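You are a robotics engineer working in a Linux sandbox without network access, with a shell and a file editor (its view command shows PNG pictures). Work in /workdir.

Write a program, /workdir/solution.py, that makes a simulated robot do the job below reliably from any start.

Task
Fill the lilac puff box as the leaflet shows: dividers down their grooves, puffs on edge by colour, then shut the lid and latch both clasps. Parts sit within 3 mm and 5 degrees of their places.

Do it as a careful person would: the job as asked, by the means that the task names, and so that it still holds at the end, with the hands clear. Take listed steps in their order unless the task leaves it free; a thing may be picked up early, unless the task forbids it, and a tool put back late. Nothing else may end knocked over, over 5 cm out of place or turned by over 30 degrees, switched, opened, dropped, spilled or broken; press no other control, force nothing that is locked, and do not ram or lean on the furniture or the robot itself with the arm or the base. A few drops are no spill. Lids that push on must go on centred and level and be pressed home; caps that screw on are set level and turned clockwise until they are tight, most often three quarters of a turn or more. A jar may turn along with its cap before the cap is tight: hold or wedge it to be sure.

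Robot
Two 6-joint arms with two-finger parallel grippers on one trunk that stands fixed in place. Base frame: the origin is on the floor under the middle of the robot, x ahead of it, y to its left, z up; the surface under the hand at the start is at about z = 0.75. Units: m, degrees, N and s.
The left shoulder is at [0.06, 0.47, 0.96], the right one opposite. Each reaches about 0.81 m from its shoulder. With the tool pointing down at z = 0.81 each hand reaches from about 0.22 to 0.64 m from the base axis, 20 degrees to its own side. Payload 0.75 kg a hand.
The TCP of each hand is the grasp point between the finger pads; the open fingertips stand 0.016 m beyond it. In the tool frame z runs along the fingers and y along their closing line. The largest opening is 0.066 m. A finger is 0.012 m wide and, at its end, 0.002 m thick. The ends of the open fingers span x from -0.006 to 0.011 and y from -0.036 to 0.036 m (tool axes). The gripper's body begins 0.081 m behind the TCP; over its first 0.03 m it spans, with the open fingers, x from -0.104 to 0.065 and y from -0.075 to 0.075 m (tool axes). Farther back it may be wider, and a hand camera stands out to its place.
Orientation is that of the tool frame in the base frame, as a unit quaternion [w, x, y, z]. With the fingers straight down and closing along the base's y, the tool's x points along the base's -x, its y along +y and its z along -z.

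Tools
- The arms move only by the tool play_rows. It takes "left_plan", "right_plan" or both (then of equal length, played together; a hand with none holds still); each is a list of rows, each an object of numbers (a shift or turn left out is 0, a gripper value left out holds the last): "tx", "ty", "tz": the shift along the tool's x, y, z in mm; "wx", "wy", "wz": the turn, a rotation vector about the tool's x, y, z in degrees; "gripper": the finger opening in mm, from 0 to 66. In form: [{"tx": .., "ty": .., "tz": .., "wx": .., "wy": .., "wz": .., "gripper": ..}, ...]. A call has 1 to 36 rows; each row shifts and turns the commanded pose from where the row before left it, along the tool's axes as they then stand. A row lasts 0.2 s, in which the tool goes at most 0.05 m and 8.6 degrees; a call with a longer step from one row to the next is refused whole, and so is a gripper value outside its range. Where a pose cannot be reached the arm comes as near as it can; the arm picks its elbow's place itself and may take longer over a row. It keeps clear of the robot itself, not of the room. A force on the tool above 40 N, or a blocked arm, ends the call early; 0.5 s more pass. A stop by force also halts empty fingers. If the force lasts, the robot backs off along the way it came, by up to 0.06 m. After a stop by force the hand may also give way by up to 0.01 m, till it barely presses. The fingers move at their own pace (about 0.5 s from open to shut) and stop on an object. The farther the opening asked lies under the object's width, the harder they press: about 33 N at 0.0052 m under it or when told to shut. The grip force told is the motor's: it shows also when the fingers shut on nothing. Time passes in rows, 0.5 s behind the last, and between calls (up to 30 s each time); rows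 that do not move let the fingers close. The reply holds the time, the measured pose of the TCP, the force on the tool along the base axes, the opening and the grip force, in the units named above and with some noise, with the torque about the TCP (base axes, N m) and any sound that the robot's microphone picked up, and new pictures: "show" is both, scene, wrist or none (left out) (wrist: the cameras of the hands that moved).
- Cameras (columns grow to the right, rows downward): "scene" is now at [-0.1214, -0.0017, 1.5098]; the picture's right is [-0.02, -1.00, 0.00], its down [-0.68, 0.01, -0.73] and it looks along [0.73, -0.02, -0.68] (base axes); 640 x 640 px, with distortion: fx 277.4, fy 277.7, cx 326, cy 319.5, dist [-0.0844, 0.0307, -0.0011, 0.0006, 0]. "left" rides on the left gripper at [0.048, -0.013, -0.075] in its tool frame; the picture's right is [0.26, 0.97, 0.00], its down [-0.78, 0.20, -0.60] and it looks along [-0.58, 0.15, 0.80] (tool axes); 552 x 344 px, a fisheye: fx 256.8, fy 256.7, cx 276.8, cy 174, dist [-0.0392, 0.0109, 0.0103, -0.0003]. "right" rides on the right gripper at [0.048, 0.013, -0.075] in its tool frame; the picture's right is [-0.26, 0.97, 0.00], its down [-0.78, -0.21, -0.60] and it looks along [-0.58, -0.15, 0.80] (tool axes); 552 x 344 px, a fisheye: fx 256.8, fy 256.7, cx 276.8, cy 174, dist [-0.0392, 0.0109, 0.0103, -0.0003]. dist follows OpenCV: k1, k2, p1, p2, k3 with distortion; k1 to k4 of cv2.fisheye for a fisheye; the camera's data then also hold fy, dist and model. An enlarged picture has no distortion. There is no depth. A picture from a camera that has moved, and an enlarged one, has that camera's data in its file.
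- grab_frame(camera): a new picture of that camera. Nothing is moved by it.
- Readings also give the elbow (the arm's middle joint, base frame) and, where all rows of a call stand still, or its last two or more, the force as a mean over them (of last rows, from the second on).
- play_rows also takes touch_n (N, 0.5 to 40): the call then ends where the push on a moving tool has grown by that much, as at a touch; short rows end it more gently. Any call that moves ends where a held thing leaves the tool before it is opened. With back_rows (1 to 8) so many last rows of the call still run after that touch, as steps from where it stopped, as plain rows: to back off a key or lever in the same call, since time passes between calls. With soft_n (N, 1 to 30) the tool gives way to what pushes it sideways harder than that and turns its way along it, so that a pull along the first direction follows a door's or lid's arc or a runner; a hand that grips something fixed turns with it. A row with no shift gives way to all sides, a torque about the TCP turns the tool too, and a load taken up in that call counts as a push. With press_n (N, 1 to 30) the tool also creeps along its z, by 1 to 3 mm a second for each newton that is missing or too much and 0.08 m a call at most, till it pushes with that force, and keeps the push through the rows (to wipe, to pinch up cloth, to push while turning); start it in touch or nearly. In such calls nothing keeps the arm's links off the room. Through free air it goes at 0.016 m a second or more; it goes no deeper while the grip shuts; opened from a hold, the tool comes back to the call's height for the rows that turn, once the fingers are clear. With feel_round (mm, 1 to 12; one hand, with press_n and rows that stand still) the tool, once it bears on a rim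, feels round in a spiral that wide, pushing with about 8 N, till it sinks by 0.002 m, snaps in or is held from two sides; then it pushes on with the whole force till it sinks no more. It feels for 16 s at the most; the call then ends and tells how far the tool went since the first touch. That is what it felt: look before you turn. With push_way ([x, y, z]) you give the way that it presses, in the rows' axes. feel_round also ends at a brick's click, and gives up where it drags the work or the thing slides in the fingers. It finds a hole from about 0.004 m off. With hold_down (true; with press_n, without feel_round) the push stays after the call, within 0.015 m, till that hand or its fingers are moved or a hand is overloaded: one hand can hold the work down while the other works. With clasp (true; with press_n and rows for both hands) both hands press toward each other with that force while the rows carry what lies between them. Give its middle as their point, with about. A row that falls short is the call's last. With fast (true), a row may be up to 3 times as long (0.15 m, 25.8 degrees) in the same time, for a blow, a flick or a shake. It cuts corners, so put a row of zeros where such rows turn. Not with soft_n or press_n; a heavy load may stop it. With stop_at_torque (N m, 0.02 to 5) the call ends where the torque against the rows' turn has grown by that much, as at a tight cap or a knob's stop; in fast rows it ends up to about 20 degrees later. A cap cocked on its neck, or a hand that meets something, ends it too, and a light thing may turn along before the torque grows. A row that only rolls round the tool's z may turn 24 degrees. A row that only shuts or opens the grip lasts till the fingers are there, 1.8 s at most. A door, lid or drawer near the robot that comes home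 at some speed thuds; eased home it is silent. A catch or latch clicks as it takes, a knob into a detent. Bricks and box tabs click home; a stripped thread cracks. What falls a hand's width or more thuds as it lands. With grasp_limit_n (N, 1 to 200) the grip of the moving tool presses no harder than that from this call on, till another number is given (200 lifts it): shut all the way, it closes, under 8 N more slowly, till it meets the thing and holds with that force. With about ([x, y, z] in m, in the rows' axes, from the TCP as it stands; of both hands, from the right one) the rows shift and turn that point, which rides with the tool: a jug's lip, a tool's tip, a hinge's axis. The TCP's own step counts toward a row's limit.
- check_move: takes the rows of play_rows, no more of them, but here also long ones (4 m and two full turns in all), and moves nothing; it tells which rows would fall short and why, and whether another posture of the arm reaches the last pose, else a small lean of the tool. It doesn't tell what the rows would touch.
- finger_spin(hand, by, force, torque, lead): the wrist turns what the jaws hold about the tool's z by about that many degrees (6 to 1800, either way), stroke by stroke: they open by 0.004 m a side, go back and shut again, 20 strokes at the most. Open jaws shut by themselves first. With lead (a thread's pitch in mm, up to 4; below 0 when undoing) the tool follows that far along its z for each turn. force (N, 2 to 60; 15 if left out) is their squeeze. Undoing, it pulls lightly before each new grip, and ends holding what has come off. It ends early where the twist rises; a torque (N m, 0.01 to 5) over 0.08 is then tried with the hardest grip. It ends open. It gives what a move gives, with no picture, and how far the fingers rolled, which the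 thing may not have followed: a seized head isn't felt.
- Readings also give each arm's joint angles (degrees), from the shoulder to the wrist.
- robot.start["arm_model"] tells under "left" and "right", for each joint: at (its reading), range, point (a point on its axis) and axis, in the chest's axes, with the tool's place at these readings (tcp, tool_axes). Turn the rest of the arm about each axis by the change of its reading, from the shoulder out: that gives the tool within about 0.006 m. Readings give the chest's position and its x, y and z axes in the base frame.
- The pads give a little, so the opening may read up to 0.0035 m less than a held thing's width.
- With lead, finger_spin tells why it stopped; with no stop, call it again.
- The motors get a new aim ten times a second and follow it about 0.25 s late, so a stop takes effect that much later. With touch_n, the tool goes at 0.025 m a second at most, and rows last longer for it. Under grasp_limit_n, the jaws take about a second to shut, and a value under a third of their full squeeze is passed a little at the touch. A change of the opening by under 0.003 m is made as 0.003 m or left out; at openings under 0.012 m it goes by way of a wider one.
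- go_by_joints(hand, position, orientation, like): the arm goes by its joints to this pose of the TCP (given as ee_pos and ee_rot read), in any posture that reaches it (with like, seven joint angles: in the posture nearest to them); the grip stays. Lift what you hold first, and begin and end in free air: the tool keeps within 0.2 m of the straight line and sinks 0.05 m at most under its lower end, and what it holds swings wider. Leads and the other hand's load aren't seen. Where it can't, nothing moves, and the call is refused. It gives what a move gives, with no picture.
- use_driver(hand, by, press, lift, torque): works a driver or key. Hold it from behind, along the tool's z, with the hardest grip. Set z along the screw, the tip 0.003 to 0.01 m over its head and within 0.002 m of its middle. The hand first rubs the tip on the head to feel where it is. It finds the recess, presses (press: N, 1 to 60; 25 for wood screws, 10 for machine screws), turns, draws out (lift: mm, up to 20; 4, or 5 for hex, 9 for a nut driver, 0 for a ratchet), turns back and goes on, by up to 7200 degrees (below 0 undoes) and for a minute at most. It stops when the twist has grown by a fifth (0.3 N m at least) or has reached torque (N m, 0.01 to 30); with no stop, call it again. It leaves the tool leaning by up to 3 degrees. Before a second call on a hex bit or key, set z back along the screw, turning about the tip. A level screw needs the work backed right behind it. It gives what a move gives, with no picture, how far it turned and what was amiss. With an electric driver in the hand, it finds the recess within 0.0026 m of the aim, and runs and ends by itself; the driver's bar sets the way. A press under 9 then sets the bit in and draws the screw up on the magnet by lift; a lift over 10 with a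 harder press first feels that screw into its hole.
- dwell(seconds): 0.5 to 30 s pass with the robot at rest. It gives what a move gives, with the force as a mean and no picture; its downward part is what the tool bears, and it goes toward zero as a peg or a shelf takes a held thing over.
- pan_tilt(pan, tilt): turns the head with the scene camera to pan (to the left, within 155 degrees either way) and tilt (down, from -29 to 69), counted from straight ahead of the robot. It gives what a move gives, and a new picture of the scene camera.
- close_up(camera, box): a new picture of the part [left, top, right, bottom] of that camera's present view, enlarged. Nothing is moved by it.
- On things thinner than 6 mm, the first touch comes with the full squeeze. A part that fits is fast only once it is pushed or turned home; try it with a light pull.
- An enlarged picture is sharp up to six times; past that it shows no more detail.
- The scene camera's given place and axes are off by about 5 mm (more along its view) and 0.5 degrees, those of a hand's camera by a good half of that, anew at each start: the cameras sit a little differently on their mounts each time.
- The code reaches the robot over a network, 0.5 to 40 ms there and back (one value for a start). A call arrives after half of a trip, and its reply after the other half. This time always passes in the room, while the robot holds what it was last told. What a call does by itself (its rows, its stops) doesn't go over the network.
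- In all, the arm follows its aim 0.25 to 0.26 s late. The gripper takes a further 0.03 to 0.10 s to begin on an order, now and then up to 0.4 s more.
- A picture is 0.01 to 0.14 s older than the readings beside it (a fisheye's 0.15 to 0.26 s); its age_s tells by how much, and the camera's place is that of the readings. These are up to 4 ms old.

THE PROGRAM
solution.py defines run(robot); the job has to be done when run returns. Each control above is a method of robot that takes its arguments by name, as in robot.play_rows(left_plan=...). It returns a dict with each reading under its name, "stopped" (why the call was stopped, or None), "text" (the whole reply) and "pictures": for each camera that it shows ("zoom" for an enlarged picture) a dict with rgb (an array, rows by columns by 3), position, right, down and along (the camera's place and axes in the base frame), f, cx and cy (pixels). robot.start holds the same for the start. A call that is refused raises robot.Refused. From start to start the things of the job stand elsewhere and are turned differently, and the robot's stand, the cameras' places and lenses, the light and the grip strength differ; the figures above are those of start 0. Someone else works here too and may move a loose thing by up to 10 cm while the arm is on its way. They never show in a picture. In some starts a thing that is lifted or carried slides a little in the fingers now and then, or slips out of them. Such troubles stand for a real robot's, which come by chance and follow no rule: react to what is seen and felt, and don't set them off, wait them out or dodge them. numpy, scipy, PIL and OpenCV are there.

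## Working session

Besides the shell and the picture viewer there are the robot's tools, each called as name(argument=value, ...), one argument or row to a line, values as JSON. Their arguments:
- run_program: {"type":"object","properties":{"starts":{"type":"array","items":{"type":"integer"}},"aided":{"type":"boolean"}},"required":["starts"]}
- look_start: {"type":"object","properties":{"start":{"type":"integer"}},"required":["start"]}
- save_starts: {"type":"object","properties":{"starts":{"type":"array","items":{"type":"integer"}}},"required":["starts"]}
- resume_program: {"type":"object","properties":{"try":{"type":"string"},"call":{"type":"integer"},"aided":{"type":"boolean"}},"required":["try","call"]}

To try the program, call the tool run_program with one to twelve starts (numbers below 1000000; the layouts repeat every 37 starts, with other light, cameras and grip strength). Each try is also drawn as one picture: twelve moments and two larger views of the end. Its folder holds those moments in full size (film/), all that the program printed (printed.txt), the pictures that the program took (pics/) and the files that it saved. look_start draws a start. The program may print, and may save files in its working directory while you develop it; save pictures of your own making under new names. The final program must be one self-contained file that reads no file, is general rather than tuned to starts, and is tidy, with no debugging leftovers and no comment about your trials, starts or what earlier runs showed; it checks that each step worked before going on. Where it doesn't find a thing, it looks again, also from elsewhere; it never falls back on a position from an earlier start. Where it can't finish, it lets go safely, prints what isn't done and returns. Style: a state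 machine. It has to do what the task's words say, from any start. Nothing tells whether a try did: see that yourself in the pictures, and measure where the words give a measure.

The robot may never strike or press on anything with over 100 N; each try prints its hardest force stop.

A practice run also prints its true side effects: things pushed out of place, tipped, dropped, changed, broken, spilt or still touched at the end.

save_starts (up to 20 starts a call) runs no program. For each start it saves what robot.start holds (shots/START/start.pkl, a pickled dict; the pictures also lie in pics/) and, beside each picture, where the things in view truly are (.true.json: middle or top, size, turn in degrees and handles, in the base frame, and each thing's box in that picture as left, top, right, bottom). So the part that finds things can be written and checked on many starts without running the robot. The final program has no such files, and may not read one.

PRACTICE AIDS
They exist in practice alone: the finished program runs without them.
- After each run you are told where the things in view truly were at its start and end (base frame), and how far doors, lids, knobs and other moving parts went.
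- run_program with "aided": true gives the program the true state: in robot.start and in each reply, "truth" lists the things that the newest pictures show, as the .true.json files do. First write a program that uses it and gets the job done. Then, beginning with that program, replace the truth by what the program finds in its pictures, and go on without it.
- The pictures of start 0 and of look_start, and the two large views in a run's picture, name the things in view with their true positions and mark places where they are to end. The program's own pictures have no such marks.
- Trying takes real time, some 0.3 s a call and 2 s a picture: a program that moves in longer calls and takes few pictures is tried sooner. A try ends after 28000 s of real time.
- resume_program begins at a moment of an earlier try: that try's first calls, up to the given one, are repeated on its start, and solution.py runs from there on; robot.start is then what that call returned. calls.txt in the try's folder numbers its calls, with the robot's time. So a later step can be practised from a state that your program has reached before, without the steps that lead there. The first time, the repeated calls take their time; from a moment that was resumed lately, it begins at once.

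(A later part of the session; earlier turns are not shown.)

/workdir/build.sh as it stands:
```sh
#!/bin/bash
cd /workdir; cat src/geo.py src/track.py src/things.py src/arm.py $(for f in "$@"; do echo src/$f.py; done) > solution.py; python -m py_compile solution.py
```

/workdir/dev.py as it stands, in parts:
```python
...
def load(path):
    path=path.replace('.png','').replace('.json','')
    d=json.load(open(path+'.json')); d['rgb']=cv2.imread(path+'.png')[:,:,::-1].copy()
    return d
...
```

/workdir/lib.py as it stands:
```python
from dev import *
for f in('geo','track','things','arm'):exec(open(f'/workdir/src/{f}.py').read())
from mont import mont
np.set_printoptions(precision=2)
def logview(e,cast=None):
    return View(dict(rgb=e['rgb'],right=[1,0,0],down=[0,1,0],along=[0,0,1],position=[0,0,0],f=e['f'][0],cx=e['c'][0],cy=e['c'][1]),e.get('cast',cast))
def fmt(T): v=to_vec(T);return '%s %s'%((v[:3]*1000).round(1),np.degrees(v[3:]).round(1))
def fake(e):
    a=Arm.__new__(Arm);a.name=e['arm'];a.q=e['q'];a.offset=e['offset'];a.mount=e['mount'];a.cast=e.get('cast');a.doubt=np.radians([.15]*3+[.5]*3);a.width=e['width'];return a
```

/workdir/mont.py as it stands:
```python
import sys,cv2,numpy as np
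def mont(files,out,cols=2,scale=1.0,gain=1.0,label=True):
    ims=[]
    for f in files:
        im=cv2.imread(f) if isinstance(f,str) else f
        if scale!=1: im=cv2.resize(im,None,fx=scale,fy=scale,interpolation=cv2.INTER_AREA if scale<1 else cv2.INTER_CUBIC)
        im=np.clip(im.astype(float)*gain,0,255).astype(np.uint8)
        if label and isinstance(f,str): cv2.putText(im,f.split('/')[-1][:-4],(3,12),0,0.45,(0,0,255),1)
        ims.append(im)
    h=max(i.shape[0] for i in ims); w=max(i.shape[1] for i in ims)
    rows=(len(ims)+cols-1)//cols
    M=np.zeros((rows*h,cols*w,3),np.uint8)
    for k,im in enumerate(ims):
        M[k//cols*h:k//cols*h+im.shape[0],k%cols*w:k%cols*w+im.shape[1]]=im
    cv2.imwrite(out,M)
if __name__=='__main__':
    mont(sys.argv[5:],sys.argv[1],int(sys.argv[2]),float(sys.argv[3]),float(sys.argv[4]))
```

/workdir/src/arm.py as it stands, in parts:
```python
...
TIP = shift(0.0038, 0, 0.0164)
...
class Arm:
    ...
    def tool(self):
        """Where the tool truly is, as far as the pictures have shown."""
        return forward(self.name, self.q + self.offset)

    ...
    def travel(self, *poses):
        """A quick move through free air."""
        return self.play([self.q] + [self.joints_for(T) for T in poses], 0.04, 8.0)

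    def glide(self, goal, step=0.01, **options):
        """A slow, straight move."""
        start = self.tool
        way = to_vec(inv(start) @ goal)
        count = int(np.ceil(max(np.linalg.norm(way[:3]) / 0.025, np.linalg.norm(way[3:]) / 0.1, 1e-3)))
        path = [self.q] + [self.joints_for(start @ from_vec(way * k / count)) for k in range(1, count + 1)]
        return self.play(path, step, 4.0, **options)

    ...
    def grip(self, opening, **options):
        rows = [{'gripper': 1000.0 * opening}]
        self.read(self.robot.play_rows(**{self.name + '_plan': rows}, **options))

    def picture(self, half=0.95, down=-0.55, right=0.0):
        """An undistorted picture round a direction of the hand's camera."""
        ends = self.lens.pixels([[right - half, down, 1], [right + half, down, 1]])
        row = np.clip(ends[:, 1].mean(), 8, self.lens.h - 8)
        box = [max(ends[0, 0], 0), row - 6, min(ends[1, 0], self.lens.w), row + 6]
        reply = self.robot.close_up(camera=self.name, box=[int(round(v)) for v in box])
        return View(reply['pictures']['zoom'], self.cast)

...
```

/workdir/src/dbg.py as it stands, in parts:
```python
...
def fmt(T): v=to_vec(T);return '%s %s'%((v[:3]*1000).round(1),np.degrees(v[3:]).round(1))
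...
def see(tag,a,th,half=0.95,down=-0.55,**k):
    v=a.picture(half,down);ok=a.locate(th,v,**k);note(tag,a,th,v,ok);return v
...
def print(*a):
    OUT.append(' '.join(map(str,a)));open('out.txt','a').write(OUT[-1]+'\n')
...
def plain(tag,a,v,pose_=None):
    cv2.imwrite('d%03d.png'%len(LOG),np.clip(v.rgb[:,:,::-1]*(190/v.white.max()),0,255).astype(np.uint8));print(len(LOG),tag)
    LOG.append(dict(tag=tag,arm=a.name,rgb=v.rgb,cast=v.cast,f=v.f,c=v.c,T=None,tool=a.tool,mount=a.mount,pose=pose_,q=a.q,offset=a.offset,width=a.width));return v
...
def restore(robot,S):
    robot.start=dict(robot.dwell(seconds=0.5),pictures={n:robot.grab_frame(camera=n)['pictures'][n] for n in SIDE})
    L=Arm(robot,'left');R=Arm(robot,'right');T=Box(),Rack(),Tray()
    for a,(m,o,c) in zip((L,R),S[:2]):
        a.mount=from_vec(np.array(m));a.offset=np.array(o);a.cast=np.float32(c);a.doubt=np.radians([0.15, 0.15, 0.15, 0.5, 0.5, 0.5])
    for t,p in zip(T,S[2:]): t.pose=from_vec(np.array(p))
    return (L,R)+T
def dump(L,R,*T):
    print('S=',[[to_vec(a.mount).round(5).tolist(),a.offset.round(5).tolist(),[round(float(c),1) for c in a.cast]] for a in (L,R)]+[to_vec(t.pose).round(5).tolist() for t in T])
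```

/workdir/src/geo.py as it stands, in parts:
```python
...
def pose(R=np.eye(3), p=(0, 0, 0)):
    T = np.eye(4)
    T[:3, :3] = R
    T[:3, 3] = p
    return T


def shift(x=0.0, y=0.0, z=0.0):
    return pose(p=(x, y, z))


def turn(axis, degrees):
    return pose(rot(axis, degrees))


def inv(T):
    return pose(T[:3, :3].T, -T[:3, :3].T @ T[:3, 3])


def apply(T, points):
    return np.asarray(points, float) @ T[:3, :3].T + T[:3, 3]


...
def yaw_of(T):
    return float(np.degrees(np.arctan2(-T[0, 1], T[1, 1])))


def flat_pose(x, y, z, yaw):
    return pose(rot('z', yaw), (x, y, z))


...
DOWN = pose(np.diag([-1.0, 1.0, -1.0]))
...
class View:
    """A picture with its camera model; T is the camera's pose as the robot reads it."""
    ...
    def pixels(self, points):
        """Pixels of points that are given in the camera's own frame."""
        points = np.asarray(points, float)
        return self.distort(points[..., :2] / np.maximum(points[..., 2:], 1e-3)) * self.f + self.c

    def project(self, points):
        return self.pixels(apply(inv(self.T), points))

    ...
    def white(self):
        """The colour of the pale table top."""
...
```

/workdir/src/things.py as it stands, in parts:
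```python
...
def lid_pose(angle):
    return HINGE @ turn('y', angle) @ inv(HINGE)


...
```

View /workdir/v/a.png

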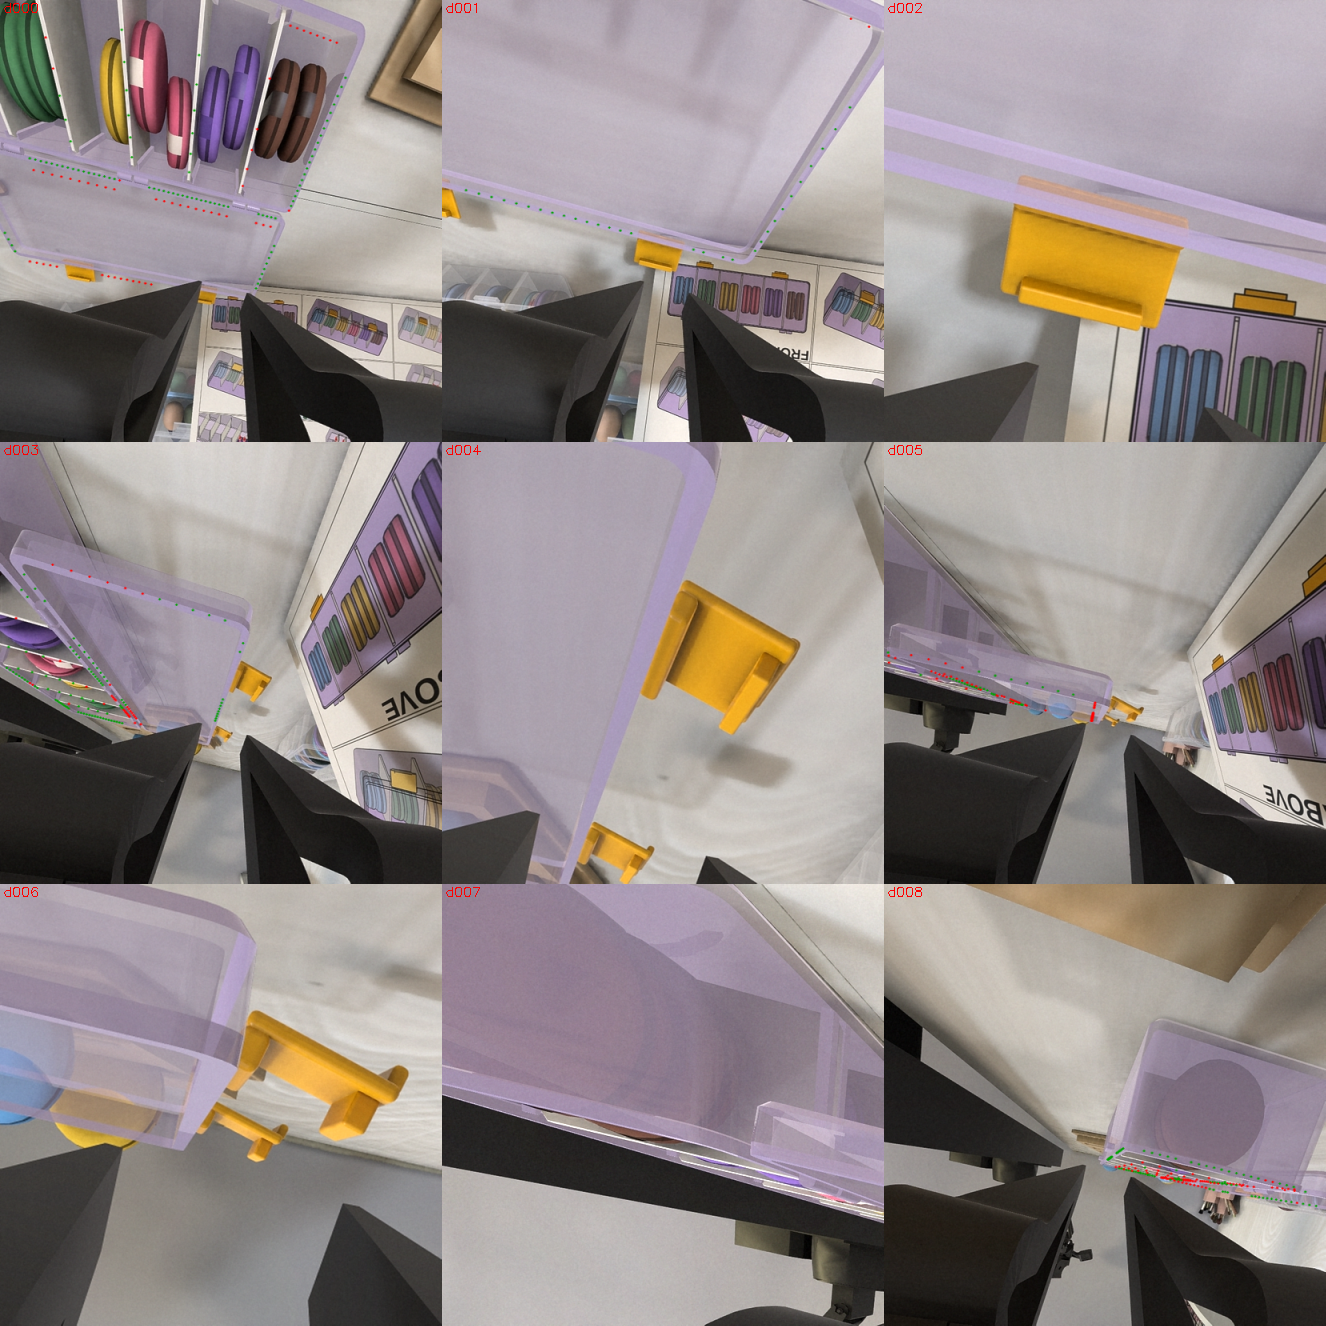

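```bash
cd /workdir && cat > src/y0.py <<'EOF'

def aim(point,heading,tilt,roll=0):
    """fingertip at point; tool leans 'tilt' from down, pointing along heading (deg about z)"""
    return pose(p=point)@turn('z',heading)@turn('y',-tilt)@DOWN@turn('z',roll)@inv(TIP)
def zoom_at(a,P,half):
    T=a.tool@a.mount;p=apply(inv(T),P);uv=a.lens.pixels(p);r=half/np.linalg.norm(p)*257
    b=[uv[0]-r,uv[1]-r,uv[0]+r,uv[1]+r];b=np.clip(b,0,[552,344,552,344])
    return View(a.robot.close_up(camera=a.name,box=[int(v) for v in b])['pictures']['zoom'],a.cast)
def head(a,P,half,tag=''):
    if not hasattr(a,'scene'): a.scene=View(a.robot.grab_frame(camera='scene')['pictures']['scene'])
    uv=a.scene.project(P);r=half/np.linalg.norm(P-a.scene.T[:3,3])*277
    return plain('head '+tag,a,View(a.robot.close_up(camera='scene',box=[int(v) for v in (uv[0]-r,uv[1]-r,uv[0]+r,uv[1]+r)])['pictures']['zoom']))
def tell(tag,a,box):
    t=a.reply['text'];k=t.find('sound')
    print(tag,'tip',fmt(inv(box.pose)@a.tool@TIP@DOWN),'F',a.force@box.pose[:3,:3],a.reply['stopped'] or '',{k:v for k,v in a.reply.items() if 'sound' in k or 'hear' in k})
EOF
cat > src/x6.py <<'EOF'

def main(robot):
    L,R,box,rack,tray=restore(robot,S);box.dividers=set(range(5))
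    R.travel(shift(z=0.08)@R.tool,shift(0.25,-0.5,1.0)@DOWN)
    B=lambda x,y,z:apply(box.pose,np.array([x,y,z])/1000)
    yaw=yaw_of(box.pose)
    L.travel(aim(B(20,80,200),yaw,15));see('box',L,box);L.grip(0.0)
    yaw=yaw_of(box.pose)
    A=lambda p:aim(p,yaw-80,58)
    R.travel(aim(B(40,-200,110),yaw+80,50))
    L.travel(A(B(115,170,120)),A(B(115,160,60)));see('side',L,box)
    L.glide(A(B(115,150,28)));tell('low',L,box)
    L.glide(A(B(115,120,28)));tell('under',L,box);plain('under',L,L.picture())
    print(L.reply['text'])
    for ang in (165,150,130,110,90,75,60,40,20,5):
        clear=0.018 if ang>120 else 0.014 if ang>50 else 0.008
        p=apply(box.pose@lid_pose(ang),[0.053-0.062,0.12,0.0582+0.011+clear])
        L.glide(A(p));tell(ang,L,box);plain('r %d'%ang,R,R.picture(0.8,-0.4))
    head(L,B(0,0,50),0.2)
    print(L.reply['text'])
    L.travel(aim(B(20,80,200),yaw,15));plain('box',L,L.picture())
    dump(L,R,box,rack,tray)
EOF
./build.sh dbg s15 y0 x6
```

```text
(no output)
```

resume_program(
  try="015_start0",
  call=524,
)

```text
start 0: the program ran to its end; ended at 771 s after 37 calls; force stops 0; side effects: none; picture: runs/018_start0/film.png
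truly, at the start (base frame, m): lilac puff box middle [0.388, 0.049, 0.779], turned -95.0 degrees; divider middle [0.305, 0.407, 0.785], turned -95.0 degrees; divider middle [0.302, 0.369, 0.785], turned -95.0 degrees; divider middle [0.299, 0.331, 0.785], turned -95.0 degrees; divider middle [0.295, 0.293, 0.785], turned -95.0 degrees; divider middle [0.292, 0.255, 0.785], turned -95.0 degrees; brown cushion puff middle [0.38, -0.189, 0.785], turned 18.0 degrees; brown cushion puff middle [0.504, -0.313, 0.785], turned 18.0 degrees; purple cushion puff middle [0.336, -0.312, 0.785], turned 18.0 degrees; purple cushion puff middle [0.473, -0.214, 0.785], turned 18.0 degrees; pink cushion puff middle [0.428, -0.338, 0.785], turned 18.0 degrees; pink cushion puff middle [0.304, -0.213, 0.785], turned 18.0 degrees; yellow cushion puff middle [0.396, -0.238, 0.785], turned 18.0 degrees; yellow cushion puff middle [0.488, -0.264, 0.785], turned 18.0 degrees; green cushion puff middle [0.32, -0.263, 0.785], turned 18.0 degrees; green cushion puff middle [0.412, -0.288, 0.785], turned 18.0 degrees
truly, at the end (base frame, m): lilac puff box middle [0.381, 0.033, 0.779], turned -96.0 degrees; divider middle [0.392, 0.119, 0.781], turned -96.0 degrees; divider middle [0.388, 0.076, 0.781], turned -96.0 degrees; divider middle [0.383, 0.032, 0.781], turned -96.0 degrees; divider middle [0.379, -0.012, 0.781], turned -96.0 degrees; divider middle [0.375, -0.055, 0.781], turned -96.0 degrees; brown cushion puff middle [0.39, 0.152, 0.781], turned -5.0 degrees; brown cushion puff middle [0.389, 0.133, 0.781], turned -7.0 degrees; purple cushion puff middle [0.387, 0.106, 0.781], turned -6.0 degrees; purple cushion puff middle [0.398, 0.087, 0.781], turned -6.0 degrees; pink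 cushion puff middle [0.385, 0.041, 0.78], turned -6.0 degrees; pink cushion puff middle [0.406, 0.06, 0.781], turned -8.0 degrees; yellow cushion puff middle [0.394, 0.02, 0.781], turned -8.0 degrees; yellow cushion puff middle [0.487, -0.26, 0.785], turned -48.0 degrees; green cushion puff middle [0.384, -0.025, 0.78], turned -7.0 degrees; green cushion puff middle [0.387, -0.042, 0.78], turned -7.0 degrees
```

```bash
cd /workdir && cat runs/018_start0/out.txt | cut -c1-700; python mont.py v/a.png 4 0.6 1.0 runs/018_start0/d00[1-9].png runs/018_start0/d01*.png
```

```text
0 box ok s 0.62 n 89 b 0.87 moved [ 0.  0. -0.] [0. 0. 0.] tip [ 27.9  76.5 196.7] [  0.9 -15.2  -2.7]
1 side ok s 0.55 n 54 b 5.74 moved [ 0.  0. -0.] [ 0.  0. -0.] tip [111.6 162.9  61. ] [-40.9 -47.8 -72.7]
low tip [115.6 149.5  27.7] [-40.3 -48.2 -72.6] F [-6.53  2.31  4.09]  {}
under tip [117.3 122.9  27.3] [-40.  -48.  -72.4] F [-7.4   3.8   3.91]  {}
2 under
clock: 747.8
left_ee_pos: [0.5097, 0.1634, 0.7857]
left_ee_rot: [0.358, 0.598, 0.646, -0.31]
left_force: [-6.8, 4.9, 3.9]
left_mean force: [-7.15, 4.25, 3.91]
left_ft_torque: [-0.05, -0.04, -0.19]
left_gripper_width: 0.0
left_gripper_force: 12.5
left_joint angles: [18.1, 46.5, 0.0, 92.9, 82.7, 50.0, -131.2]
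left_elbow: [0.3059, 0.39, 1.1239]
right_ee_pos: [0.4124, -0.1761, 0.8748]
right_ee_rot: [0.335, -0.563, 0.711, 0.254]
right_force: [-3.2, -1.8, 2.4]
right_mean force: [-3.58, -2.7, 2.56]
right_ft_torque: [0.03, 0.06, 0.03]
right_gripper_width: 0.0191
right_gripper_force: 0.1
right_joint angles: [25.0, 17.6, 0.0, 120.7, 83.3, 36.3, -121.1]
right_elbow: [0.1939, -0.4078, 1.228]
left joints allow a turn about the tool's z of: [40.0, -300.0]
chest position: [0.0001, -0.0, 0.9599]
chest axes: [[1.0, 0.0, 0.0], [0.0, 1.0, 0.0], [0.0, 0.0, 1.0]]
head pan, tilt: [0.0, 52.0]
stops so far: 1, the hardest at 44 N
165 tip [120.3 122.1  43.8] [-39.7 -47.8 -72.3] F [-0.18  1.22 -6.2 ]  {}
3 r 165
150 tip [121.9 120.3  62.3] [-40.  -47.8 -72.3] F [-0.42  0.86 -6.09]  {}
4 r 150
130 tip [114.4 121.2  86.4] [-40.  -47.9 -72.2] F [ 8.29 -1.54 -6.27]  {}
5 r 130
110 tip [ 97.6 121.7 108. ] [-40.  -48.  -72.3] F [ 8.79 -0.78 -5.37]  {}
6 r 110
90 tip [ 78.2 122.  119.8] [-39.9 -48.  -72.3] F [ 9.05 -1.22 -4.37]  {}
7 r 90
75 tip [ 60.8 120.8 126.4] [-40.  -48.2 -72.5] F [ 7.7  -1.06 -4.38]  {}
8 r 75
60 tip [ 42.7 118.5 126.1] [-40.4 -48.  -72.6] F [ 7.63 -1.7  -4.2 ]  {'heard': 'thud'}
9 r 60
40 tip [ 17.  118.2 113.7] [-40.3 -48.2 -72.5] F [ 7.3  -1.56 -4.07]  {}
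10 r 40
20 tip [  1.2 118.9  99.1] [-40.6 -48.3 -72.7] F [1.63 0.55 3.27]  {}
11 r 20
5 tip [ -6.5 120.2  82.9] [-40.4 -48.2 -72.5] F [1.57 0.29 3.54]  {}
12 r 5
13 head 
clock: 765.5
left_ee_pos: [0.3851, 0.1685, 0.8413]
left_ee_rot: [0.359, 0.599, 0.643, -0.314]
left_force: [1.7, 1.4, 3.5]
left_mean force: [1.58, 0.19, 3.54]
left_ft_torque: [0.11, 0.02, 0.02]
left_gripper_width: 0.0
left_gripper_force: 11.9
left_joint angles: [23.6, 25.0, 0.0, 123.8, 95.4, 47.2, -143.8]
left_elbow: [0.2259, 0.3982, 1.2071]
right_ee_pos: [0.4129, -0.1749, 0.8746]
right_ee_rot: [0.335, -0.564, 0.711, 0.253]
right_force: [-2.2, -1.5, 2.1]
right_mean force: [-1.39, -0.87, 1.62]
right_ft_torque: [0.02, 0.06, 0.0]
right_gripper_width: 0.0191
right_gripper_force: 0.1
right_joint angles: [25.1, 17.7, 0.0, 120.5, 83.3, 36.3, -121.2]
right_elbow: [0.194, -0.4068, 1.2279]
left joints allow a turn about the tool's z of: [30.0, -320.0]
chest position: [0.0001, -0.0, 0.9599]
chest axes: [[1.0, 0.0, 0.0], [0.0, 1.0, 0.0], [0.0, 0.0, 1.0]]
head pan, tilt: [0.0, 52.0]
stops so far: 1, the hardest at 44 N
14 box
S= [[[0.04797, -0.01175, -0.07261, -0.54399, -0.41771, 1.26581], [0.00389, 0.00161, -0.00128, -0.02669, 0.01247, -0.01765], [163.1, 156.8, 149.4]], [[0.04909, 0.01126, -0.07577, -0.44713, -0.584, 1.75911], [0.00058, 0.00113, -0.00101, -0.00372, 0.00807, 0.01434], [124.3, 125.7, 120.9]], [0.38881, 0.03555, 0.75, 0.0, 0.0, -0.06133], [0.30182, 0.32354, 0.75, 0.0, 0.0, -0.07415], [0.40825, -0.26315, 0.75, 0.0, 0.0, 0.31122]]
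```

View /workdir/v/a.png

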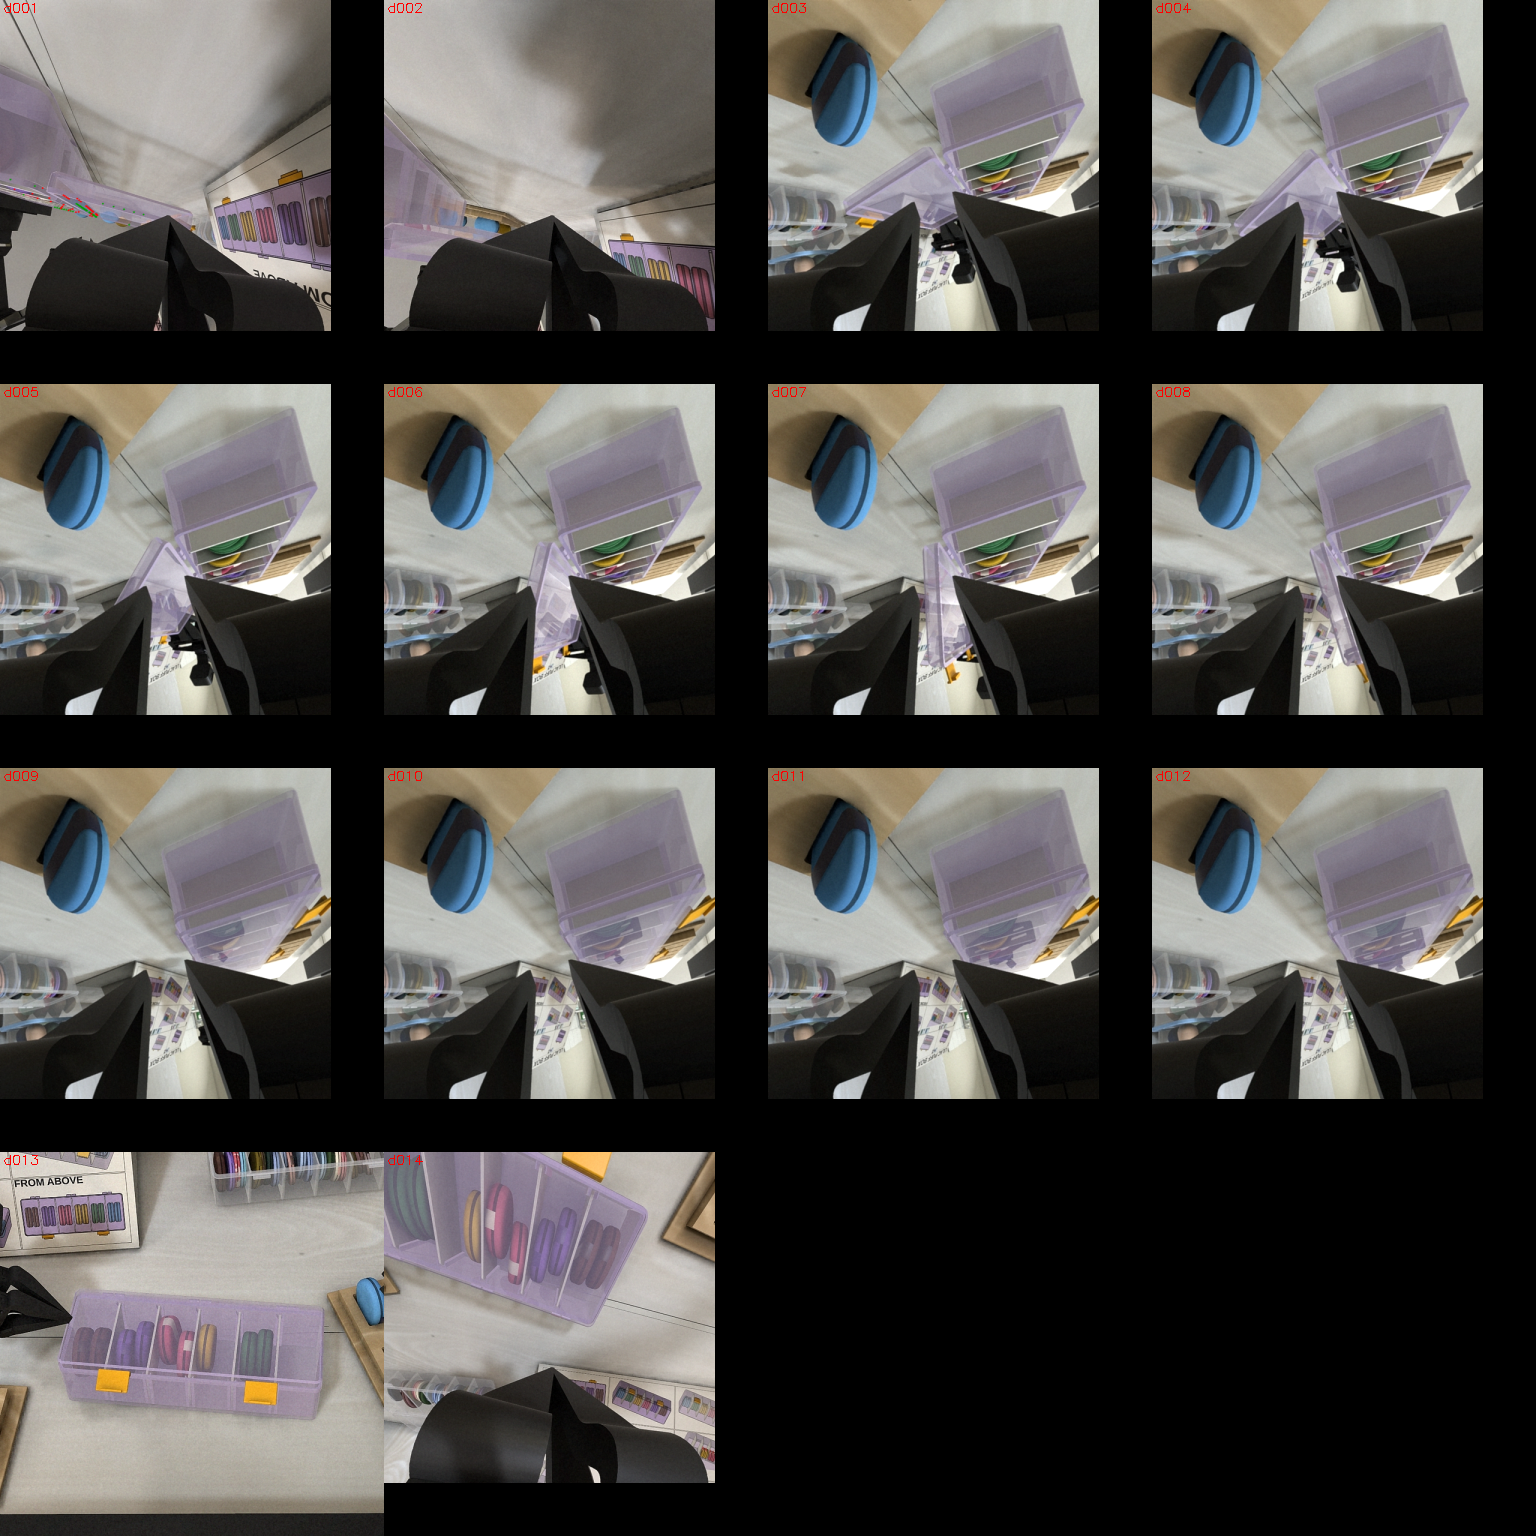

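```bash
cd /workdir && S=$(grep -a '^S=' runs/018_start0/out.txt | sed 's/^S= /S=/') && printf '\n%s\n' "$S" > src/s18.py && tail -1 runs/018_start0/calls.txt && cat > src/x7.py <<'EOF'

def main(robot):
    L,R,box,rack,tray=restore(robot,S);box.dividers=set();box.lid=0
    box.pose=flat_pose(0.3836,0.033,0.75,-6.0)
    B=lambda x,y,z:apply(box.pose,np.array([x,y,z])/1000)
    yaw=yaw_of(box.pose)
    see('box',L,box)
    L.travel(aim(B(-20,75,130),yaw,25));see('box',L,box)
    R.travel(shift(z=0.08)@R.tool,aim(B(-20,-75,130),yaw+20,35));see('box',R,box)
    R.travel(aim(B(-60,-150,130),yaw+80,55),aim(B(-60,-150,75),yaw+85,65));see('side',R,box);plain('clasp',R,zoom_at(R,B(-58,-75,58),0.03),box.pose)
    yaw=yaw_of(box.pose)
    A=lambda *p:aim(B(*p),yaw,35)
    L.travel(A(-68,75,95));see('over',L,box)
    for p in ((-68,75,78),(-68,75,68),(-67,75,61),(-66,75,55),(-63,75,51),(-60,75,50),(-57,75,50),(-54,75,50),(-50,75,50)):
        L.glide(A(*p),0.005);tell(p,L,box);plain('l',L,L.picture(0.5,-0.3),box.pose);plain('clasp',R,zoom_at(R,B(-58,75,58),0.04),box.pose)
    L.glide(A(-75,75,60));L.travel(A(-40,75,130));see('box',L,box)
    head(L,B(0,0,50),0.2)
    dump(L,R,box,rack,tray)
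EOF
./build.sh dbg s18 y0 x7
```

```text
561 771.1 s close_up
```

resume_program(
  try="018_start0",
  call=561,
)

```text
start 0: the program ran to its end; ended at 804 s after 45 calls; force stops 0; side effects: none; picture: runs/019_start0/film.png
truly, at the start (base frame, m): lilac puff box middle [0.388, 0.049, 0.779], turned -95.0 degrees; divider middle [0.305, 0.407, 0.785], turned -95.0 degrees; divider middle [0.302, 0.369, 0.785], turned -95.0 degrees; divider middle [0.299, 0.331, 0.785], turned -95.0 degrees; divider middle [0.295, 0.293, 0.785], turned -95.0 degrees; divider middle [0.292, 0.255, 0.785], turned -95.0 degrees; brown cushion puff middle [0.38, -0.189, 0.785], turned 18.0 degrees; brown cushion puff middle [0.504, -0.313, 0.785], turned 18.0 degrees; purple cushion puff middle [0.336, -0.312, 0.785], turned 18.0 degrees; purple cushion puff middle [0.473, -0.214, 0.785], turned 18.0 degrees; pink cushion puff middle [0.428, -0.338, 0.785], turned 18.0 degrees; pink cushion puff middle [0.304, -0.213, 0.785], turned 18.0 degrees; yellow cushion puff middle [0.396, -0.238, 0.785], turned 18.0 degrees; yellow cushion puff middle [0.488, -0.264, 0.785], turned 18.0 degrees; green cushion puff middle [0.32, -0.263, 0.785], turned 18.0 degrees; green cushion puff middle [0.412, -0.288, 0.785], turned 18.0 degrees
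truly, at the end (base frame, m): lilac puff box middle [0.392, 0.033, 0.779], turned -100.0 degrees; divider middle [0.409, 0.118, 0.781], turned -100.0 degrees; divider middle [0.402, 0.075, 0.781], turned -99.0 degrees; divider middle [0.394, 0.032, 0.781], turned -100.0 degrees; divider middle [0.387, -0.011, 0.781], turned -100.0 degrees; divider middle [0.38, -0.054, 0.781], turned -100.0 degrees; brown cushion puff middle [0.409, 0.151, 0.781], turned -9.0 degrees; brown cushion puff middle [0.407, 0.132, 0.781], turned -11.0 degrees; purple cushion puff middle [0.403, 0.105, 0.781], turned -10.0 degrees; purple cushion puff middle [0.413, 0.086, 0.781], turned -10.0 degrees; pink cushion puff middle [0.397, 0.041, 0.78], turned -10.0 degrees; pink cushion puff middle [0.419, 0.058, 0.781], turned -12.0 degrees; yellow cushion puff middle [0.404, 0.019, 0.781], turned -12.0 degrees; yellow cushion puff middle [0.487, -0.26, 0.785], turned -48.0 degrees; green cushion puff middle [0.391, -0.025, 0.781], turned -11.0 degrees; green cushion puff middle [0.393, -0.042, 0.781], turned -11.0 degrees
```

```bash
cd /workdir && cat runs/019_start0/out.txt | cut -c1-200 | grep -v ' l$' | grep -v ' clasp$'; cd runs/019_start0; python ../../mont.py ../../v/a.png 5 0.52 1.0 d000.png d001.png d002.png d003.png d004.png d007.png d009.png d011.png d013.png d015.png d017.png d019.png d021.png d023.png d025.png d006.png d012.png d016.png d022.png d024.png
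```

```text
0 box ok s 0.69 n 79 b 1.47 moved [ 0. -0.  0.] [-0.  0. -0.] tip [ 24.5  83.7 201.4] [ -0.4 -14.9   2.8]
1 box ok s 0.47 n 88 b 1.12 moved [-0.  0. -0.] [0. 0. 0.] tip [-20.3  71.4 136. ] [ -0.8 -25.8  -0. ]
2 box NO s 0.41 n 79 b 0.92 moved [ 0.3  1.1 -0.5] [0.  0.2 0.8] tip [-21.7 -75.1 128. ] [  6.5 -34.3  19.6]
3 side NO s 0.10 n 13 b 4.53 moved [ 4.8 -1.6 -1.2] [ 0.   0.6 -0.4] tip [ -57.4 -151.    74.3] [ 47.2 -52.4  75.2]
5 over NO s 0.23 n 41 b 1.20 moved [-1.6  0.3 -0.5] [-0.   0.1  0. ] tip [-67.5  74.   96.4] [ -0.5 -35.    0.2]
(-68, 75, 78) tip [-67.3  75.4  78.7] [ -0.1 -35.3   0.4] F [ 1.   -0.41  3.2 ]  {}
(-68, 75, 68) tip [-68.3  76.   66.8] [  0.3 -34.9   0.1] F [-0.5   0.84  2.3 ]  {}
(-67, 75, 61) tip [-66.7  73.9  62.3] [ -0.2 -35.3  -0.1] F [-0.42 -0.96  3.8 ]  {}
(-66, 75, 55) tip [-66.6  74.5  54.9] [ -0.  -35.   -0.2] F [-2.07  1.72  3.19]  {}
(-63, 75, 51) tip [-63.6  71.7  52.1] [ -0.5 -35.4  -0.1] F [-3.71  3.12  3.31]  {}
(-60, 75, 50) tip [-60.5  75.1  49.8] [ -0.1 -34.8  -0.1] F [-4.7   5.34  2.33]  {}
(-57, 75, 50) tip [-58.5  75.2  49.5] [  0.2 -34.9  -0.2] F [-5.19  5.66  2.62]  {}
(-54, 75, 50) tip [-54.4  75.3  49.2] [  0.1 -34.8  -0.4] F [-4.97  5.74  2.54]  {}
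(-50, 75, 50) tip [-51.2  74.3  49.2] [  0.2 -34.9  -0.4] F [-4.96  5.49  2.65]  {}
24 box NO s 0.32 n 70 b 1.50 moved [11.3  0.5 -0.8] [ 0.7 -0.2 -3.6] tip [-39.6  74.5 130.7] [  0.1 -35.2   0.1]
25 head 
S= [[[0.04797, -0.01175, -0.07261, -0.54399, -0.41771, 1.26581], [0.00534, 0.00337, -0.00042, -0.02801, -0.00287, -0.02516], [163.1, 156.8, 149.4]], [[0.04909, 0.01126, -0.07577, -0.44713, -0.584, 1.7
```

View /workdir/v/a.png

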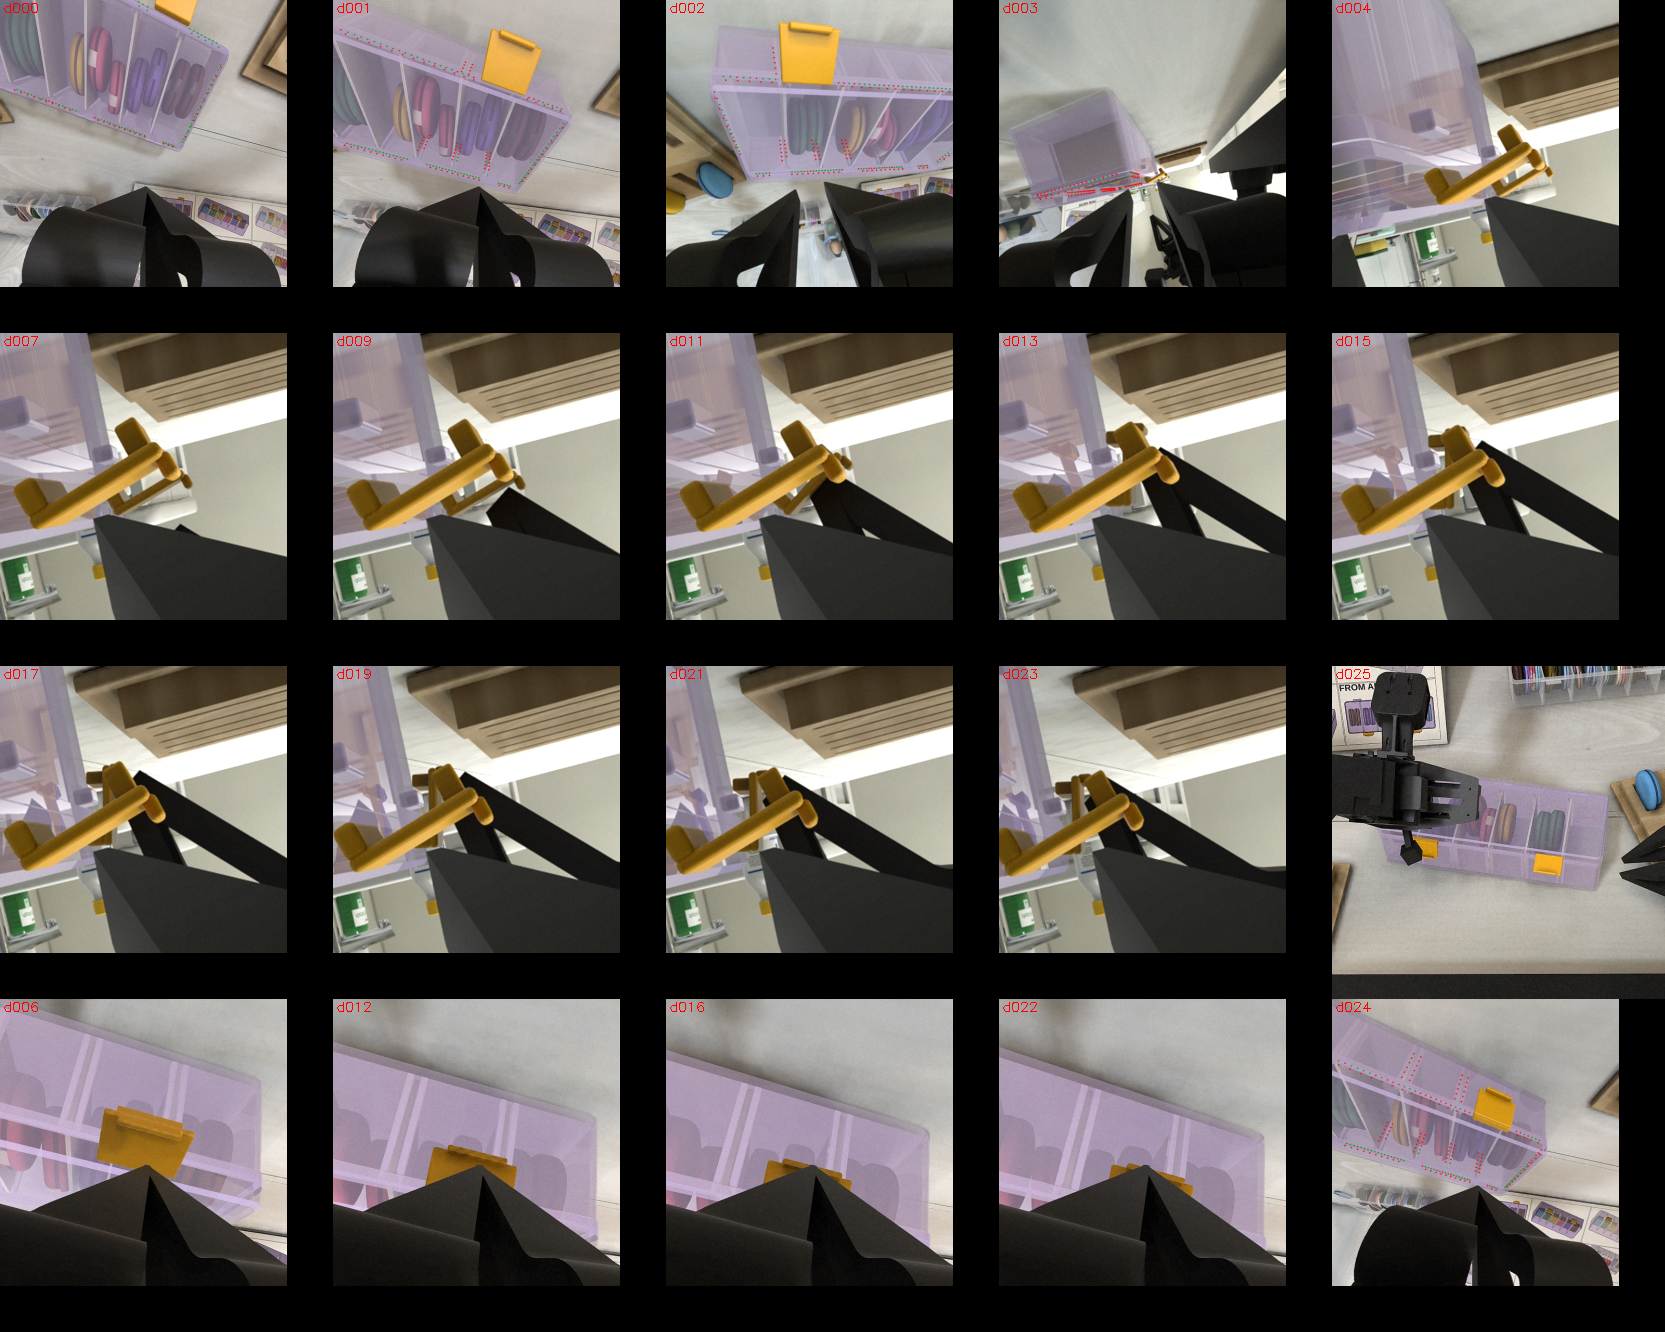

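```bash
cd /workdir
cat > t15.py <<'EOF'
from lib import *
LOG=pickle.load(open('runs/019_start0/log.pkl','rb'))
ims=[]
for k in (2,5,24):
    im=LOG[k]['rgb'][:,:,::-1].astype(float);v=logview(LOG[k])
    ims.append(np.clip(im*190/v.white.max(),0,255).astype(np.uint8))
for k in (2,5,24):
    v=logview(LOG[k]);ims.append(cv2.cvtColor(np.clip(np.nan_to_num(v.lilac)*900+30,0,255).astype(np.uint8),cv2.COLOR_GRAY2BGR))
mont(ims,'v/a.png',3,1)
EOF
python t15.py
```

```text
(no output)
```

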